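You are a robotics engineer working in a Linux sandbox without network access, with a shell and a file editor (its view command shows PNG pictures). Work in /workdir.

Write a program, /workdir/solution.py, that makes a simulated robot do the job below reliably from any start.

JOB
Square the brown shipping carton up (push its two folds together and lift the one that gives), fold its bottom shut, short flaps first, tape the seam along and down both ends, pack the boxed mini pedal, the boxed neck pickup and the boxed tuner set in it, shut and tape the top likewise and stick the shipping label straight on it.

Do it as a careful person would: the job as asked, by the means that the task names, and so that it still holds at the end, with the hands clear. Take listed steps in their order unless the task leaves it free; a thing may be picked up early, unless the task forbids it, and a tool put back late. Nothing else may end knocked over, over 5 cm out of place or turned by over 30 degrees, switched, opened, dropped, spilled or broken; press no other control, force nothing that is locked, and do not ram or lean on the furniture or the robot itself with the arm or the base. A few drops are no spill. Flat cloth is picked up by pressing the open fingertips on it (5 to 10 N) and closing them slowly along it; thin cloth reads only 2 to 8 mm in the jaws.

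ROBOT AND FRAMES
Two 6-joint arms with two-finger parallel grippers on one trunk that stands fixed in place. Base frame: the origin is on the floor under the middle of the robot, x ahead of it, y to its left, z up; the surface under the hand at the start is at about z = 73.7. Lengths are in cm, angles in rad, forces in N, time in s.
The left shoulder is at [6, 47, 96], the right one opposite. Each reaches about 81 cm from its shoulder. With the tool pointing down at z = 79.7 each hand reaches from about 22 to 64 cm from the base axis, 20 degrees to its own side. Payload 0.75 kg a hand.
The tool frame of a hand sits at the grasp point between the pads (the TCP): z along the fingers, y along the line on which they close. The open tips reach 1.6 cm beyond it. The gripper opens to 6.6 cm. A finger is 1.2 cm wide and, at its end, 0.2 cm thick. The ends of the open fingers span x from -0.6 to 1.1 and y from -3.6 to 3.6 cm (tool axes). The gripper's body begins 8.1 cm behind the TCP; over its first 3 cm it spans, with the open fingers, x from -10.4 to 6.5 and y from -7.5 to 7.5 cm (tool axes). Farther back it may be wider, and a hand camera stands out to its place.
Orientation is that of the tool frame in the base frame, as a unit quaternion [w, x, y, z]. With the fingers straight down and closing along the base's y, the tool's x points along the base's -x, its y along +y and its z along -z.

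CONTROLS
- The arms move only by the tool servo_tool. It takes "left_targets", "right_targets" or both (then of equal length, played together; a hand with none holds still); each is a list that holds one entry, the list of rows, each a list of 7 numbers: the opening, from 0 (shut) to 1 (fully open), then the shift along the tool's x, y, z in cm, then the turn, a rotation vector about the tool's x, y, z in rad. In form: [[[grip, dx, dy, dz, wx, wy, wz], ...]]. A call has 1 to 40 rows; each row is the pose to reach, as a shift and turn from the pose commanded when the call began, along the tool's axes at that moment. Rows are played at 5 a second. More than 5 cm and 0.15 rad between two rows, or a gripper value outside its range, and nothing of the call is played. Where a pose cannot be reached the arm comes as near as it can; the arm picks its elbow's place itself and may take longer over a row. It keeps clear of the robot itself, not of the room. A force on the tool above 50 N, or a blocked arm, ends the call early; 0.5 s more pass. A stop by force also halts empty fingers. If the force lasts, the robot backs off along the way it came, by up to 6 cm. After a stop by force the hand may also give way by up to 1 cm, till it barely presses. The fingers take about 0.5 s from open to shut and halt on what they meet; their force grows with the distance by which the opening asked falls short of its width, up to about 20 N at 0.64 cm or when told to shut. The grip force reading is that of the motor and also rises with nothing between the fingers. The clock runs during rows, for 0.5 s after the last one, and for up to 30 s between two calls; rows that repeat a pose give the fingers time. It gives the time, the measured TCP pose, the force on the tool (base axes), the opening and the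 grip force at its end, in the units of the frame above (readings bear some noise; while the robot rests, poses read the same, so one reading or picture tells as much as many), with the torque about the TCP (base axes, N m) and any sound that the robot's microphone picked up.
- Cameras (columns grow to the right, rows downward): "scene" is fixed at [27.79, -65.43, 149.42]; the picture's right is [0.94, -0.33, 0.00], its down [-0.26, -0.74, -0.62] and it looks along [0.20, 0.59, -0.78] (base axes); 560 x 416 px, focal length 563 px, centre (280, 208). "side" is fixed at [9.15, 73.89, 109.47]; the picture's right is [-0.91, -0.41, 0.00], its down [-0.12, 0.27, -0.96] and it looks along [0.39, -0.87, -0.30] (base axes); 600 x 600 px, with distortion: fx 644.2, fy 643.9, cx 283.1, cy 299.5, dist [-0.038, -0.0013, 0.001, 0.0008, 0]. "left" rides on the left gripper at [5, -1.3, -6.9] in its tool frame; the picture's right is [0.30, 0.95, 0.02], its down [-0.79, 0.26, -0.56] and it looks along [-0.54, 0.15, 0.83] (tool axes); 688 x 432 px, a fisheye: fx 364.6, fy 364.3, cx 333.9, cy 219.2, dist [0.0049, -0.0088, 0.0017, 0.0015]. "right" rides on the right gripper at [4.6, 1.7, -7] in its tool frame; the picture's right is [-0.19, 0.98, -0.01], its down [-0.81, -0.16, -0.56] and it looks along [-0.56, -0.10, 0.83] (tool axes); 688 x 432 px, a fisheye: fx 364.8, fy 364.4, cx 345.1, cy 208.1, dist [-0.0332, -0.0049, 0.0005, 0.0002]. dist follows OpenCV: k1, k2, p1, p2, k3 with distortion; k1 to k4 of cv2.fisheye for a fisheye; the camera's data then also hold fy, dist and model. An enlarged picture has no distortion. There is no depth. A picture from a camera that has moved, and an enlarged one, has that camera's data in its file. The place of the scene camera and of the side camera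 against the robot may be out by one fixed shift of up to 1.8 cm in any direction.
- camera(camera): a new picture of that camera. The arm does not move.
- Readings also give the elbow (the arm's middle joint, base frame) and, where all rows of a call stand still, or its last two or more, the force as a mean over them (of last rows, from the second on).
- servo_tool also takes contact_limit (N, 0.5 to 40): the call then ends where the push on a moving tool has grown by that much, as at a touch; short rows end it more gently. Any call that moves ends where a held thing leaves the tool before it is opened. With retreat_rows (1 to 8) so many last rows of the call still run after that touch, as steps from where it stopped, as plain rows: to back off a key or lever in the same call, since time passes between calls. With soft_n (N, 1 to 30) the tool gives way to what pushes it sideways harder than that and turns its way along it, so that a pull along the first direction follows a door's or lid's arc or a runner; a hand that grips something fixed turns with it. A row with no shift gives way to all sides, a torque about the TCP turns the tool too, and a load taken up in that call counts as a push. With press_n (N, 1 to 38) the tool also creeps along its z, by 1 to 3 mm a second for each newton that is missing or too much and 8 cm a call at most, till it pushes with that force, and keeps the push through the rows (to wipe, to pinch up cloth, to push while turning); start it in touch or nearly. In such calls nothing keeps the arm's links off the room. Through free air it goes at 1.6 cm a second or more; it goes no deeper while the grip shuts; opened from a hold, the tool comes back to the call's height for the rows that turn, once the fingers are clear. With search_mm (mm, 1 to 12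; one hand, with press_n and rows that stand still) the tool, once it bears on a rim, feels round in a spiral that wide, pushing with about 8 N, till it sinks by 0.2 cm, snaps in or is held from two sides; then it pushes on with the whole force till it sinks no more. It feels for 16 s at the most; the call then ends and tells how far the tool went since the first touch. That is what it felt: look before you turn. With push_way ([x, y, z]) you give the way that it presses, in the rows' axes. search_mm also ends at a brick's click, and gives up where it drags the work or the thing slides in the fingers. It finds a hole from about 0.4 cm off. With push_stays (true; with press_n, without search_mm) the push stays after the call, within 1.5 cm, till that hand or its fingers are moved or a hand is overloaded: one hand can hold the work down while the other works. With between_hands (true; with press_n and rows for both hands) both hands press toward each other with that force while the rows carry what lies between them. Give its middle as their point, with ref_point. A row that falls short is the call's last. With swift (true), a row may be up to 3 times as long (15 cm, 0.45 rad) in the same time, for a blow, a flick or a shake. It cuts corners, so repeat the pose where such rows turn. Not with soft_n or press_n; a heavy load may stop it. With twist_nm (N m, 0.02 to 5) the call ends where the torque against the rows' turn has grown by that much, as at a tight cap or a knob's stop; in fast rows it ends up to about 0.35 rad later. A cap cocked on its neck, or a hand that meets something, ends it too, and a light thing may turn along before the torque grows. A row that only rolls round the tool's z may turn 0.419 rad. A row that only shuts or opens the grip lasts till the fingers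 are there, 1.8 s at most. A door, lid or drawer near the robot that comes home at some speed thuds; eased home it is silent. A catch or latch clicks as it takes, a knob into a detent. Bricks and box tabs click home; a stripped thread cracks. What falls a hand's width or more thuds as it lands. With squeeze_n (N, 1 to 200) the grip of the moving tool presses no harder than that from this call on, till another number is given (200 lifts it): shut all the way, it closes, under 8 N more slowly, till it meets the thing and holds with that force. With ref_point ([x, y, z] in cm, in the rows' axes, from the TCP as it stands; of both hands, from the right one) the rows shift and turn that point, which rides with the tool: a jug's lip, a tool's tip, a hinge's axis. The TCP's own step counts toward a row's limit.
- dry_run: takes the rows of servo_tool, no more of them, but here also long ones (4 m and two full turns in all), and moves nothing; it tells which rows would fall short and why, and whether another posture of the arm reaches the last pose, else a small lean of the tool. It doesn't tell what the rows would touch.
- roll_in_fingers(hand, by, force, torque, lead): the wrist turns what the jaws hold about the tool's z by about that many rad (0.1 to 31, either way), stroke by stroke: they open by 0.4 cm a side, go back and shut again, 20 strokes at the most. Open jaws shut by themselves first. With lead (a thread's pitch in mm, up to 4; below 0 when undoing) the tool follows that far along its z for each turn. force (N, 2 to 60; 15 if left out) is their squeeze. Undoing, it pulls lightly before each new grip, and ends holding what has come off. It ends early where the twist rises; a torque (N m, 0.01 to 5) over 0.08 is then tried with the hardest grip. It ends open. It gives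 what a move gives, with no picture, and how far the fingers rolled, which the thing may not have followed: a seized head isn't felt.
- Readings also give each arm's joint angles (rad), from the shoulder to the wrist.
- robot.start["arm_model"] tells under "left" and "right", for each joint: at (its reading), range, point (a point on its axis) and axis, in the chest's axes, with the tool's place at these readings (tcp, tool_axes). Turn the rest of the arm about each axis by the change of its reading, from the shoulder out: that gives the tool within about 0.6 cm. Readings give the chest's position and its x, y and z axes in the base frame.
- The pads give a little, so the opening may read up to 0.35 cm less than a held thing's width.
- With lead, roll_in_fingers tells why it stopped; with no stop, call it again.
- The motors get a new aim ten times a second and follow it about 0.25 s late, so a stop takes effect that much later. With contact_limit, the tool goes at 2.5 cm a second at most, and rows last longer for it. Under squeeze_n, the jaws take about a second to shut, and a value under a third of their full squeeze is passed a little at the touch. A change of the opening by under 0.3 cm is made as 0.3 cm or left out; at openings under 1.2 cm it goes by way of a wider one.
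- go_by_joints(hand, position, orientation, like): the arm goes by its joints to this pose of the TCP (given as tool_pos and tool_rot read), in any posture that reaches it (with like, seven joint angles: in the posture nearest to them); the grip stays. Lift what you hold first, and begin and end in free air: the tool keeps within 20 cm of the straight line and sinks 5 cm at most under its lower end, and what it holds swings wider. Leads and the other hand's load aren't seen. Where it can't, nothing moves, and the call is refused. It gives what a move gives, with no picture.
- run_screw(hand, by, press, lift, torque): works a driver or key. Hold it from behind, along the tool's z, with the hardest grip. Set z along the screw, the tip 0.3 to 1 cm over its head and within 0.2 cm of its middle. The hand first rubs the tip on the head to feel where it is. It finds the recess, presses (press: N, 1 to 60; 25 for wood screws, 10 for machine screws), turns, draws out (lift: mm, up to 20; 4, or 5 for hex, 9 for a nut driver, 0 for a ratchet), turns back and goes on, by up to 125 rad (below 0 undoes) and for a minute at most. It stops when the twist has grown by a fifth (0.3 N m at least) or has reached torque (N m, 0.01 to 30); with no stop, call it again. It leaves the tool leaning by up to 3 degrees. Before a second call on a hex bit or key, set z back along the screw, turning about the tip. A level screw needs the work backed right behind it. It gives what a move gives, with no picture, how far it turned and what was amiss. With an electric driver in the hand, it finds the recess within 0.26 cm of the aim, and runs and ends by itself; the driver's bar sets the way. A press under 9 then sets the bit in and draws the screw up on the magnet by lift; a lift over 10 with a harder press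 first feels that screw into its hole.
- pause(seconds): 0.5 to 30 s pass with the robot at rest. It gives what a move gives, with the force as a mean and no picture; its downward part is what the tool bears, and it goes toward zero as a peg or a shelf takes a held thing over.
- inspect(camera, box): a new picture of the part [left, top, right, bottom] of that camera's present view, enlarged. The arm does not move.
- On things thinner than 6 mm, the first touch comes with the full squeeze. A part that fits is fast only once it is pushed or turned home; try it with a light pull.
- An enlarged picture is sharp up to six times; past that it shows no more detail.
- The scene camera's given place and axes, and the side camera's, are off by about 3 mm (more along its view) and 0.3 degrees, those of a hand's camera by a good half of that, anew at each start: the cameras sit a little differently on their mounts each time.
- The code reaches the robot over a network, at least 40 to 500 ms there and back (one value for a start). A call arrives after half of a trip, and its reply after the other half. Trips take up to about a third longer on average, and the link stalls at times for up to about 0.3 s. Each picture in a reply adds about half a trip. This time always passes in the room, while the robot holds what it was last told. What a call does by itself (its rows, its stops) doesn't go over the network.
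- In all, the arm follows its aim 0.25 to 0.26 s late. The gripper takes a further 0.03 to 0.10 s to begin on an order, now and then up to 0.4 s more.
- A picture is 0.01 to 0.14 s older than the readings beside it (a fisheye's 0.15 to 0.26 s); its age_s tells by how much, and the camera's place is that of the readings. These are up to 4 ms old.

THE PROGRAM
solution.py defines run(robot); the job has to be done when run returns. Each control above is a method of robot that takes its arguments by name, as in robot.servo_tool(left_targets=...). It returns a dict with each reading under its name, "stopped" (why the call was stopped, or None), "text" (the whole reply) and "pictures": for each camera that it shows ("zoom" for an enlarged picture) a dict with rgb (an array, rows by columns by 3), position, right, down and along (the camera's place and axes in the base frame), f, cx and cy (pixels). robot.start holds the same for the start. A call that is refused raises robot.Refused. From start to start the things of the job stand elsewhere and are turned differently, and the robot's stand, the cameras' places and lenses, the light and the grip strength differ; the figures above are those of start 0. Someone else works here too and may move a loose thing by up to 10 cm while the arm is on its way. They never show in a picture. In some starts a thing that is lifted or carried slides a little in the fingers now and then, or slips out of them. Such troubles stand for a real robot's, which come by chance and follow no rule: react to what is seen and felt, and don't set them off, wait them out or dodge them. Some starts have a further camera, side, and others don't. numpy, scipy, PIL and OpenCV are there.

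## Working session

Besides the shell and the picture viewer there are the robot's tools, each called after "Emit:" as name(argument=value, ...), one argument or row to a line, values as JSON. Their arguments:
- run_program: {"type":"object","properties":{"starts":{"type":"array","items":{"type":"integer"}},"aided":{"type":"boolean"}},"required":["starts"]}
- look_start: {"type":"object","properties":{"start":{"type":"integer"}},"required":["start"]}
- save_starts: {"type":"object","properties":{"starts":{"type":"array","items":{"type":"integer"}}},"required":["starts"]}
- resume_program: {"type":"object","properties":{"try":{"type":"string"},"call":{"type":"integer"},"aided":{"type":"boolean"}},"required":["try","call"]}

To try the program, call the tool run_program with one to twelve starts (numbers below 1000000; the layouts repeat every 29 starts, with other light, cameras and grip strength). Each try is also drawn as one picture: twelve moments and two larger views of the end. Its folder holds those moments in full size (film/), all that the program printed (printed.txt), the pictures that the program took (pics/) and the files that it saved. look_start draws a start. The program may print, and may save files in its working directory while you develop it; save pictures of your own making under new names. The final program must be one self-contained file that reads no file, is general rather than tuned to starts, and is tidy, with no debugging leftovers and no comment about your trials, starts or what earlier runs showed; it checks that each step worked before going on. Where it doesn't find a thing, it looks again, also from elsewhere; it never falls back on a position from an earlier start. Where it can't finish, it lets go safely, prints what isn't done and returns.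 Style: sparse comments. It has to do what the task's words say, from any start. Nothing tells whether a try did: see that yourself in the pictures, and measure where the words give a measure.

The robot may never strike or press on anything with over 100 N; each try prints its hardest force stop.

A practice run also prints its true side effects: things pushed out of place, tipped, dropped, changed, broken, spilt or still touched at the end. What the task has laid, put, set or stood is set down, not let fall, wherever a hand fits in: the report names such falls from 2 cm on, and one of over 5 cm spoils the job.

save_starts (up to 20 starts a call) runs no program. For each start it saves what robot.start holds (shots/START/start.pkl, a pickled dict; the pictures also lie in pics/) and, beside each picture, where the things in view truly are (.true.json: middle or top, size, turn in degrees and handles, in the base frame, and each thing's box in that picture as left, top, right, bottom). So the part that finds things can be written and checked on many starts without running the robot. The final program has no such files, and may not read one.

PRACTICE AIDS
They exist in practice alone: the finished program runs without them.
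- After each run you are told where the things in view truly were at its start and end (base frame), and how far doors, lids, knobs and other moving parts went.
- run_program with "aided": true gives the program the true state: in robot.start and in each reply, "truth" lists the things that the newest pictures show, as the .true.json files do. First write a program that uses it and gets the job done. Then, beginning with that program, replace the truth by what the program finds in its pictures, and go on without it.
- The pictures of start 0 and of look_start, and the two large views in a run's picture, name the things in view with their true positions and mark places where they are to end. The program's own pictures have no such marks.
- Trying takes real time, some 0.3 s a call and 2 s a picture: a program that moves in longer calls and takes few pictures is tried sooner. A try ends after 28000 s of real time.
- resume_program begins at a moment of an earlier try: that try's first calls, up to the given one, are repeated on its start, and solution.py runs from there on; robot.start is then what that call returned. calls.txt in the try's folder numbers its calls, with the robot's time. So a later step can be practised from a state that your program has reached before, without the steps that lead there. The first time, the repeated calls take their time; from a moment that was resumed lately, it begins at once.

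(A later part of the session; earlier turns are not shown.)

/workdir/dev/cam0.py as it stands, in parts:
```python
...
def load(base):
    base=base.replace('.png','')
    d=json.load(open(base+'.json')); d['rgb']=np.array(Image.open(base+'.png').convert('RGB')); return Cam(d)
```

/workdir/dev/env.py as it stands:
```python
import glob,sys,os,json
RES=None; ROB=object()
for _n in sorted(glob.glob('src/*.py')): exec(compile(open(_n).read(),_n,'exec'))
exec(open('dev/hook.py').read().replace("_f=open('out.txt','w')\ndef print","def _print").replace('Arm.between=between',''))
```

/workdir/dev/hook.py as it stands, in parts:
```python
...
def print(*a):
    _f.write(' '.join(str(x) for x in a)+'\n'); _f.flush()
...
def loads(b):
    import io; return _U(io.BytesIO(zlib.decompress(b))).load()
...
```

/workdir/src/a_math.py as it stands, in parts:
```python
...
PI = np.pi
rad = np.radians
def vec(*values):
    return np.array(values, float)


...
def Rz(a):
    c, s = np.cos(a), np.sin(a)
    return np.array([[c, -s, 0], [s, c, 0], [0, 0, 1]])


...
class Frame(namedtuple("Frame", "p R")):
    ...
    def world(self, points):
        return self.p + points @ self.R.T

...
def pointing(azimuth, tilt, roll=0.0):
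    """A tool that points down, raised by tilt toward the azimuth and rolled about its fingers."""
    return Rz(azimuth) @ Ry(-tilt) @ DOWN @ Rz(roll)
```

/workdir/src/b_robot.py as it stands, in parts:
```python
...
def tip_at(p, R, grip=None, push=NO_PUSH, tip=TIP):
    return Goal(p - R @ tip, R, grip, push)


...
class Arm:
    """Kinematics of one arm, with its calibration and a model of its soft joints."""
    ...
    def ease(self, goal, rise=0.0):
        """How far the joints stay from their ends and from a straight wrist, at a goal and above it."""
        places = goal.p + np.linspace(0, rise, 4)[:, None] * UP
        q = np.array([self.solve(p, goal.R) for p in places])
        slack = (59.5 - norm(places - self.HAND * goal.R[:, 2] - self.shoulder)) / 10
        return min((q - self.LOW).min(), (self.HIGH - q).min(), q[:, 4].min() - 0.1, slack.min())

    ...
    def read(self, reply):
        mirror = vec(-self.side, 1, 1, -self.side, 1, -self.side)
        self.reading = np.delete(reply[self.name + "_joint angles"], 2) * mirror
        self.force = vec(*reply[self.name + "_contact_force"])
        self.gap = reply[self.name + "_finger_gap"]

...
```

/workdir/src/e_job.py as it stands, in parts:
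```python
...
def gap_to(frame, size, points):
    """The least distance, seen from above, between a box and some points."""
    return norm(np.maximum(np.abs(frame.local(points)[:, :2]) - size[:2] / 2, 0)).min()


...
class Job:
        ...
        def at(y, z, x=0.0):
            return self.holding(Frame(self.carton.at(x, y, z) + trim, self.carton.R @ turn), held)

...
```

View /workdir/m.png

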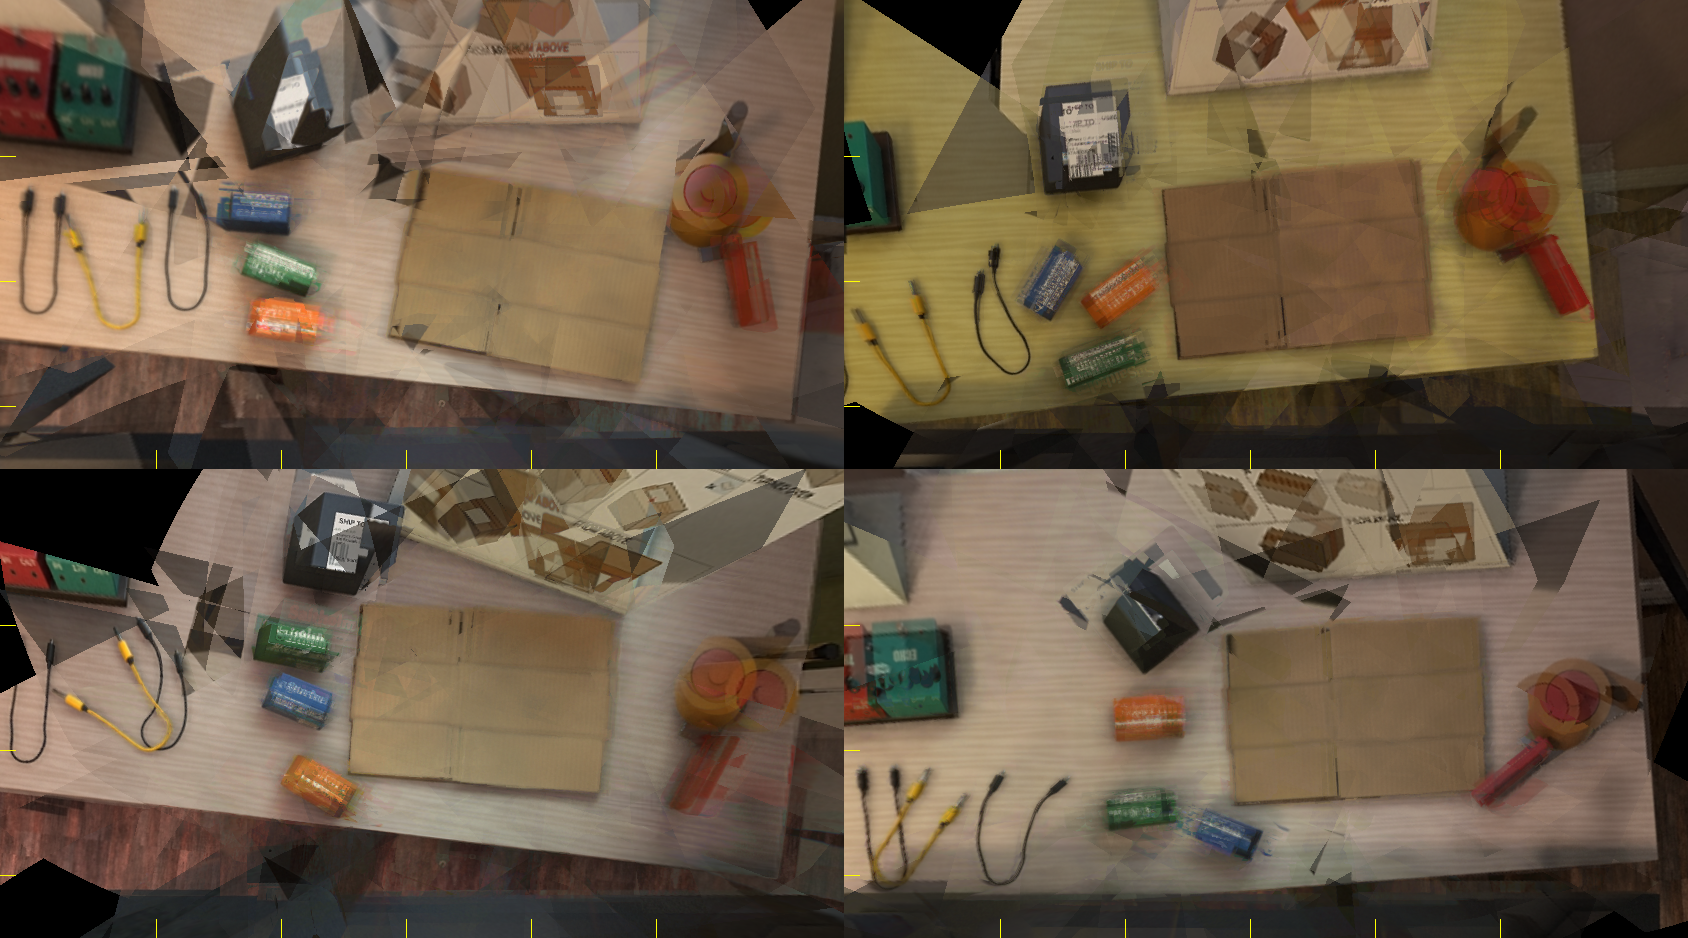

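```bash
cd /workdir && cat > dev/showd.py <<'E'
exec(open('dev/env.py').read())
rows=[]
for f in sys.argv[2:]:
    d=loads(pickle.load(open(f,'rb'))); h=int(sys.argv[1])
    ims=[cv2.resize(v.rgb[::-1,::-1] if v.arm else v.rgb,(int(h*1.6),h),interpolation=cv2.INTER_AREA) for v in d['views']][:3]
    rows.append(np.hstack(ims+[0*ims[0]]*(3-len(ims))))
cv2.imwrite('m.png',np.vstack(rows)[...,::-1])
E
python3 dev/showd.py 300 runs/056_start7/d_088_lying.pkl runs/056_start7/d_099_open.pkl runs/056_start17/d_156_half.pkl runs/058_start14/d_158_folded.pkl
```

```text
(no output)
```

View /workdir/m.png

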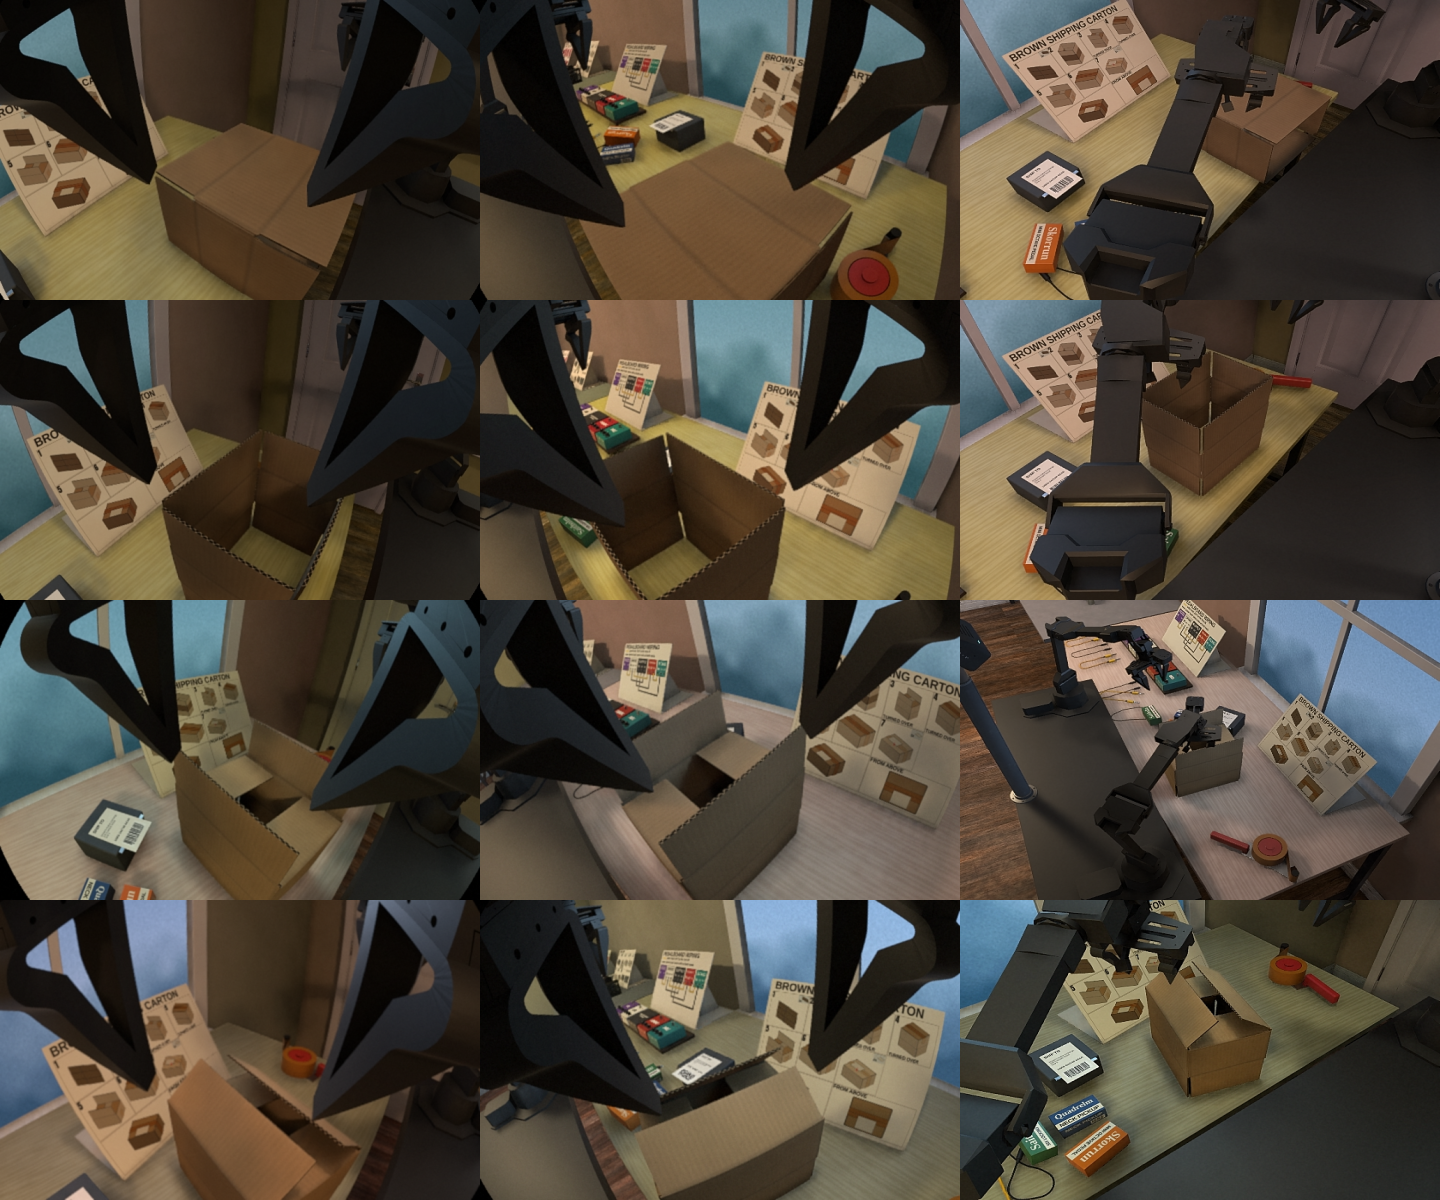

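```bash
cd /workdir && cat dev/lay.py | head -30; cat > dev/truths.py <<'E'
def truths(n):
    t={}
    for f in glob.glob('shots/%d/pics/*.true.json'%n):
        d=json.load(open(f)); d=d if isinstance(d,list) else d.get('things',d)
        for e in d: t[e['name']]=e
    return t
E
cat > dev/k9.py <<'E'
exec(open('dev/env.py').read()); exec(open('dev/truths.py').read())
a=Arm('left')
HAND=np.array([(x,s*y,z) for x,y,z in((0,3.6,1.6),(3,5.5,-4.9),(-3,5.5,-4.9),(6.2,2.5,-7.4),(6.2,2.5,-9.4),(2,7.5,-7.7),(-2,7.5,-7.7),(2,7.5,-10.1),(-2,7.5,-10),(-12.2,2.3,-9.7),(-12.2,2.3,-14),(3,3,-14),(3,3,-20),(-3,3,-20)) for s in(1,-1)])
for n in range(20):
    t=truths(n); l=t.get('shipping label')
    if not l: print(n,'none'); continue
    L=Frame(vec(*l['centre']),Rz(rad(l['yaw']+90))); z=L.p[2]-7.5
    c=Frame(vec(41,-6,z),Rz(-.25)); o=[]
    for az in(0,-.3):
        g=tip_at(L.at(-4.2,0,0),L.R@pointing(az,PI/2-.3,-PI/2),tip=vec(.25,0,1.6))
        P=np.concatenate([Frame(g.p-d*g.R[:,2],g.R).world(HAND) for d in(0,4)]); P=P[P[:,2]<z+12]
        o+=[round(min(a.ease(g,6),a.ease(g._replace(p=g.p-4*g.R[:,2]),10)),2),round(gap_to(c,vec(24.7,17.7),P),1)]
    print(n,L.p,round(L.yaw,2),o)
print(list(t))
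E
python3 dev/k9.py
```

```text
import sys; sys.path.insert(0,'.')
import numpy as np, cv2, json, glob
def things(s):
    T={}
    for f in glob.glob(f'shots/{s}/pics/*.true.json')+glob.glob(f'shots/{s}/*.true.json'):
        d=json.load(open(f)); d=d if isinstance(d,list) else d.get('things',d)
        for t in d: T[t['name']]=t
    return T
im=np.full((4*230,5*300,3),255,np.uint8)
for s in range(20):
    T=things(s); ox,oy=(s%5)*300,(s//5)*230
    P=lambda x,y:(int(ox+125-y*2.4),int(oy+215-x*2.4))
    def rect(c,yaw,x0,x1,y0,y1,col):
        a=np.radians(yaw); R=np.array([[np.cos(a),-np.sin(a)],[np.sin(a),np.cos(a)]]); q=[np.array(c[:2])+R@v for v in([x0,y0],[x1,y0],[x1,y1],[x0,y1])]
        cv2.polylines(im,[np.array([P(*v) for v in q])],True,col,1); return np.array(q)
    for x in(20,40,60): cv2.line(im,P(x,50),P(x,-70),(225,225,225))
    for y in(-40,-20,0,20): cv2.line(im,P(10,y),P(80,y),(225,225,225) if y else (150,150,150))
    my=[]
    for n,t in T.items():
        if n=='brown shipping carton': rect(t['centre'],t['yaw']+90,-13.6,13.6,-29,12,(0,100,160))
        elif 'size' in t and 'centre' in t and 'plug' not in n:
            q=rect(t['centre'],t['yaw'],-t['size'][0]/2,t['size'][0]/2,-t['size'][1]/2,t['size'][1]/2,(0,0,255) if 'gun' in n else (255,0,0) if 'boxed' in n else (0,0,0))
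            if 'boxed' in n: my.append(q[:,1].min())
    cv2.putText(im,f'{s} {min(my):.0f}' if my else str(s),(ox+5,oy+20),0,.5,(0,0,0))
cv2.imwrite('m.png',im)
0 [54.8 27.2 81.2] 0.05 [np.float64(0.55), np.float64(15.3), np.float64(0.21), np.float64(19.5)]
1 [65.6 14.4 81.3] -0.07 [np.float64(0.32), np.float64(7.7), np.float64(0.25), np.float64(11.5)]
2 [61.8 20.1 81.3] 0.28 [np.float64(0.32), np.float64(6.2), np.float64(0.42), np.float64(10.2)]
3 [59.7 22.  81.8] 0.49 [np.float64(0.29), np.float64(3.6), np.float64(0.41), np.float64(8.3)]
4 [59.3  8.2 80.6] 0.21 [np.float64(0.15), np.float64(0.0), np.float64(0.28), np.float64(0.0)]
5 [58.5 21.7 81. ] 0.1 [np.float64(0.45), np.float64(10.0), np.float64(0.45), np.float64(14.1)]
6 [62.4  8.2 80.6] -0.09 [np.float64(0.26), np.float64(1.2), np.float64(0.33), np.float64(4.9)]
7 [56.7 27.4 82.2] 0.1 [np.float64(0.56), np.float64(15.1), np.float64(0.29), np.float64(19.2)]
8 [61.6 31.5 81.7] 0.38 [np.float64(0.44), np.float64(15.1), np.float64(0.51), np.float64(19.5)]
9 [61.5 11.6 81.9] -0.05 [np.float64(0.35), np.float64(3.7), np.float64(0.42), np.float64(7.5)]
10 [55.7 15.3 82.3] -0.44 [np.float64(0.16), np.float64(12.1), np.float64(0.22), np.float64(15.3)]
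11 [59.2 15.2 81.9] -0.03 [np.float64(0.43), np.float64(6.3), np.float64(0.37), np.float64(10.2)]
12 [68.  16.  81.7] 0.4 [np.float64(0.04), np.float64(1.4), np.float64(0.22), np.float64(5.8)]
13 [67.2 19.6 82.5] -0.49 [np.float64(0.07), np.float64(19.9), np.float64(0.39), np.float64(23.1)]
14 [51.9 20.9 81.5] 0.09 [np.float64(0.52), np.float64(7.9), np.float64(0.54), np.float64(12.1)]
15 [64.9 21.4 80.9] -0.3 [np.float64(0.14), np.float64(18.3), np.float64(0.27), np.float64(21.4)]
16 [67.7 13.5 81.6] -0.17 [np.float64(0.31), np.float64(9.3), np.float64(-0.01), np.float64(12.6)]
17 [57.5 13.7 81.6] 0.66 [np.float64(-0.05), np.float64(0.0), np.float64(0.19), np.float64(0.0)]
18 [67.7 20.9 81.4] -0.66 [np.float64(0.38), np.float64(23.8), np.float64(0.3), np.float64(25.3)]
19 [59.7 23.  81.2] 0.12 [np.float64(0.45), np.float64(11.3), np.float64(0.43), np.float64(15.3)]
['brown shipping carton', 'boxed mini pedal', 'brown shipping carton inside', 'boxed neck pickup', 'boxed tuner set', 'shipping label', 'power plug', 'power lead', 'brown shipping carton back bottom flap', 'brown shipping carton front bottom flap', 'label feeder', 'brown shipping carton left bottom flap', 'patch plug', 'brown shipping carton right bottom flap', 'brown shipping carton back wall']
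```

```bash
cd /workdir && cat > /tmp/q.py <<'E'
exec(open('dev/env.py').read())
d=loads(pickle.load(open('runs/056_start7/d_027_survey.pkl','rb')))
for k,t in d['T'].items():
    if 'flap' not in k and 'wall' not in k: print({a:b for a,b in t.items() if a not in('box','pixels')})
print(d['T']['left bottom flap'])
E
python3 /tmp/q.py | cut -c1-260; cut -c1-150 runs/071_start14/out.txt | head -50
```

```text
{'name': 'brown shipping carton', 'centre': [42.2, 1.3, 74.8], 'size': [24.0, 10.1, 0.4], 'yaw': -84.0, 'tilt': 0, 'foot_top_z': [74.7, 75.0]}
{'name': 'boxed mini pedal', 'centre': [37.8, 21.4, 76.8], 'size': [10.8, 5.5, 4.2], 'yaw': 126.0, 'tilt': 0, 'foot_top_z': [74.7, 78.9]}
{'name': 'brown shipping carton inside', 'top': [37.8, 0.9, 83.5], 'size': [22.8, 15.8], 'yaw': -84.0}
{'name': 'boxed neck pickup', 'centre': [39.3, 31.8, 76.5], 'size': [10.0, 5.2, 3.6], 'yaw': -31.0, 'tilt': 0, 'foot_top_z': [74.7, 78.3]}
{'name': 'boxed tuner set', 'centre': [27.2, 24.8, 76.6], 'size': [11.2, 5.0, 3.8], 'yaw': 110.0, 'tilt': 0, 'foot_top_z': [74.7, 78.5]}
{'name': 'shipping label', 'centre': [56.7, 27.4, 82.2], 'size': [7.6, 11.4, 0.0], 'yaw': -84.0, 'tilt': 0, 'foot_top_z': [82.1, 82.2]}
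{'name': 'power plug', 'centre': [39.4, 43.2, 75.2], 'size': [1.1, 1.1, 4.6], 'yaw': -96.0, 'tilt': 90, 'foot_top_z': [74.6, 75.8]}
{'name': 'power lead', 'centre': [31.9, 39.9, 74.9], 'corners': [[25.5, 38.9, 74.8], [27.0, 35.7, 74.8], [41.3, 41.1, 75.2], [37.4, 43.5, 75.2]], 'top_z': 75.3}
{'name': 'label feeder', 'centre': [59.3, 27.6, 78.4], 'size': [12.0, 11.8, 7.5], 'yaw': -84.0, 'tilt': 0, 'foot_top_z': [74.7, 82.2]}
{'name': 'red tape gun', 'centre': [47.3, -40.3, 77.6], 'size': [30.7, 12.5, 5.8], 'yaw': 27.0, 'tilt': 0, 'foot_top_z': [74.7, 80.5], 'handles': [[39.8, -46.1, 77.6]]}
{'name': 'patch plug', 'centre': [32.5, 61.2, 75.3], 'size': [1.4, 1.4, 6.6], 'yaw': -62.0, 'tilt': 90, 'foot_top_z': [74.6, 76.0]}
{'name': 'patch lead', 'centre': [25.7, 52.7, 75.0], 'corners': [[20.5, 52.5, 74.9], [22.5, 48.3, 74.9], [34.0, 51.9, 75.3], [29.8, 59.7, 75.3]], 'top_z': 75.4}
{'name': 'brown shipping carton left bottom flap', 'centre': [32.9, 3.9, 75.5], 'handles': [[29.7, 0.9, 75.6]], 'moves': 'turns', 'axis': [0.1, -0.99, 0.03], 'pivot': [37.2, 4.4, 75.5], 'now': 0.0, 'shut_open': [90.0, 0.0]}
True
folded carton [39.0, -15.1, 79.2] 158.0 90 bbf=90 btf=44 fbf=90 ftf=51 lbf=90 ltf=89 lw=88 rbf=90 rtf=90
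== mark gun 435 t 865.7
442 [14.61 -5.6   0.  ] at [14.4 -0.  -5.3] slip [-3. 14. -1.] read [14.5 -0.1 -5.4] dq [ 0  1 -1 -1 -1  1] [39.0, -15.1, 79.2] 158.0 90 [90, 90] 
444 [13.61 -5.6  -0.03] at [13.4 -0.2 -5.7] slip [-6. 14.  1.] read [13.3  0.  -5.8] dq [-1  1 -1  0  0  1] [39.0, -15.1, 79.2] 158.0 90 [90, 90] 
446 [13.61 -5.6  -0.03] at [13.5  0.4 -6. ] slip [-1. 15.  2.] read [12.4  0.1 -5.9] dq [-2  1 -1  0  0  0] [39.0, -15.1, 79.2] 158.0 90 [90, 90] rip
  ! 447 ['heard: snap, rip']
448 [13.61 -3.   -0.03] at [13.6  0.  -3.8] slip [-2. 14.  3.] read [12.3 -0.  -3.7] dq [-2  0 -2  0  0  1] [39.0, -15.1, 79.2] 158.0 90 [90, 90] snap
450 [13.61 -0.2  -0.03] at [13.6 -0.1 -0.6] slip [-6. 14.  4.] read [12.3  0.  -0.4] dq [-2  0 -2  1  0  0] [39.0, -15.1, 79.2] 158.0 90 [90, 90] rip
452 [13.36  1.55  0.  ] at [9.3 1.2 1.7] slip [-6. 14.  3.] read [8.2 1.5 1.9] dq [-6 -1 -1  0 -1 -9] [39.0, -15.1, 79.2] 158.0 90 [90, 90] rip
454 [9.86 1.25 0.  ] at [ 8.9 -0.8  1. ] slip [-4. 14.  3.] read [ 7.9 -0.7  1.2] dq [-2  0 -1 -1  0 -3] [39.0, -15.1, 79.2] 158.0 90 [90, 90] rip
456 [3.5  1.25 0.05] at [ 4.4 -1.3  1. ] slip [-5. 14.  2.] read [ 3.6 -0.9  1.2] dq [ 0  1 -1 -1  0  1] [39.0, -15.1, 79.2] 158.0 90 [90, 90] rip
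461 [-1.    1.25  0.1 ] at [-0.2 -0.5  1. ] slip [-5. 14.  2.] read [-1.1 -0.2  1.1] dq [ 0  0 -1 -2 -1  2] [39.0, -15.1, 79.2] 158.0 90 [90, 90] ripr
463 [-7.    1.25 -0.09] at [-6.4 -0.2  1. ] slip [-5. 14.  3.] read [-7.2  0.   1.3] dq [ 0  1 -1 -1  0  0] [39.0, -15.1, 79.2] 158.0 90 [90, 90] rip
465 [-7.    1.85  0.06] at [-6.7 -0.4  1.3] slip [-4. 14.  1.] read [-7.1 -0.2  1.4] dq [ 0  0 -1 -2  0  2] [39.0, -15.1, 79.2] 158.0 90 [90, 90] 
468 [-6.5   1.85  0.51] at [-6.2 -0.4  1.7] slip [-5. 14.  2.] read [-6.8 -0.1  1.5] dq [ 0  1 -2  3 -1 -4] [39.0, -15.1, 79.2] 158.0 90 [90, 90] 
470 [-11.     1.25   0.51] at [-10.6  -0.3   1. ] slip [-5. 14.  2.] read [-11.1   0.    0.8] dq [ 0  0 -2  2  0 -2] [39.0, -15.1, 79.2] 158.0 90 [90,
472 [-11.5    1.25   1.  ] at [-11.4  -0.4   0.9] slip [-5. 14.  2.] read [-11.8  -0.1   0.6] dq [-1  0 -1 -1  0 -2] [39.0, -15.1, 79.2] 158.0 90 [90,
474 [-14.41   0.6    1.  ] at [-15.3  -0.4  -0.7] slip [-5. 14.  2.] read [-15.8  -0.1  -0.9] dq [-2  0 -1 -2  0 -6] [39.0, -15.1, 79.2] 158.0 90 [90,
476 [-14.41  -0.6    1.  ] at [-14.8  -0.2  -1. ] slip [-6. 14.  2.] read [-15.2   0.1  -1.2] dq [-1  1 -1 -1  0 -3] [39.0, -15.1, 79.2] 158.0 90 [90,
478 [-13.61  -0.6    1.  ] at [-13.7  -0.6  -2.1] slip [-5. 14. -3.] read [-13.   -0.3  -1.1] dq [ 1  0 -2  0  0 -2] [39.0, -15.1, 79.2] 158.0 90 [90,
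480 [-13.61  -3.     1.  ] at [-13.8  -0.8  -3.9] slip [-4. 13. -4.] read [-13.   -0.2  -2.7] dq [ 1  0 -2 -1  0 -1] [39.0, -15.1, 79.2] 158.0 90 [90,
482 [-13.61  -6.3    1.  ] at [-13.8  -0.5  -7.3] slip [-3. 12. -4.] read [-12.9   0.2  -6.1] dq [ 1  0 -2  0  0 -1] [39.0, -15.1, 79.2] 158.0 90 [90,
484 [-13.61  -6.3    0.85] at [-13.7  -0.8  -7.6] slip [-4. 12. -5.] read [-12.6  -0.1  -6.4] dq [ 1 -1 -2  0  1  0] [39.0, -15.1, 79.2] 158.0 90 [90,
  ! 485 ['heard: snap']
486 [-13.61  -6.3    0.75] at [-13.8  -0.5  -6.8] slip [-3. 13. -5.] read [-12.6   0.2  -5.7] dq [ 1  0 -2  1  0  3] [39.0, -15.1, 79.2] 158.0 90 [90,
488 [-13.61  -6.3    0.65] at [-14.3  -0.2  -6.7] slip [-3. 12. -5.] read [-12.9   0.4  -5.8] dq [ 0  0 -1  2  1  3] [39.0, -15.1, 79.2] 158.0 90 [90,
490 [-16.61   4.     0.8 ] at [-18.   -0.7   1.8] slip [-3. 13. -4.] read [-16.8  -0.1   2.9] dq [ 0  0 -2  0  0 -2] [39.0, -15.1, 79.2] 158.0 90 [90,
  CLIP 495 right 2.4 [-0.01  0.44  2.34 -3.09  0.19 -3.03]
  ! 497 ["right hand out of reach, approached as far as the arm can: row 38 (row 38: the arm can't take that pose from this posture; short by 0.4 cm a
shut carton [39.0, -15.1, 79.2] 158.0 90 bbf=90 btf=90 fbf=90 ftf=90 lbf=90 ltf=90 lw=88 rbf=90 rtf=90
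== mark taped 506 t 993.1
```

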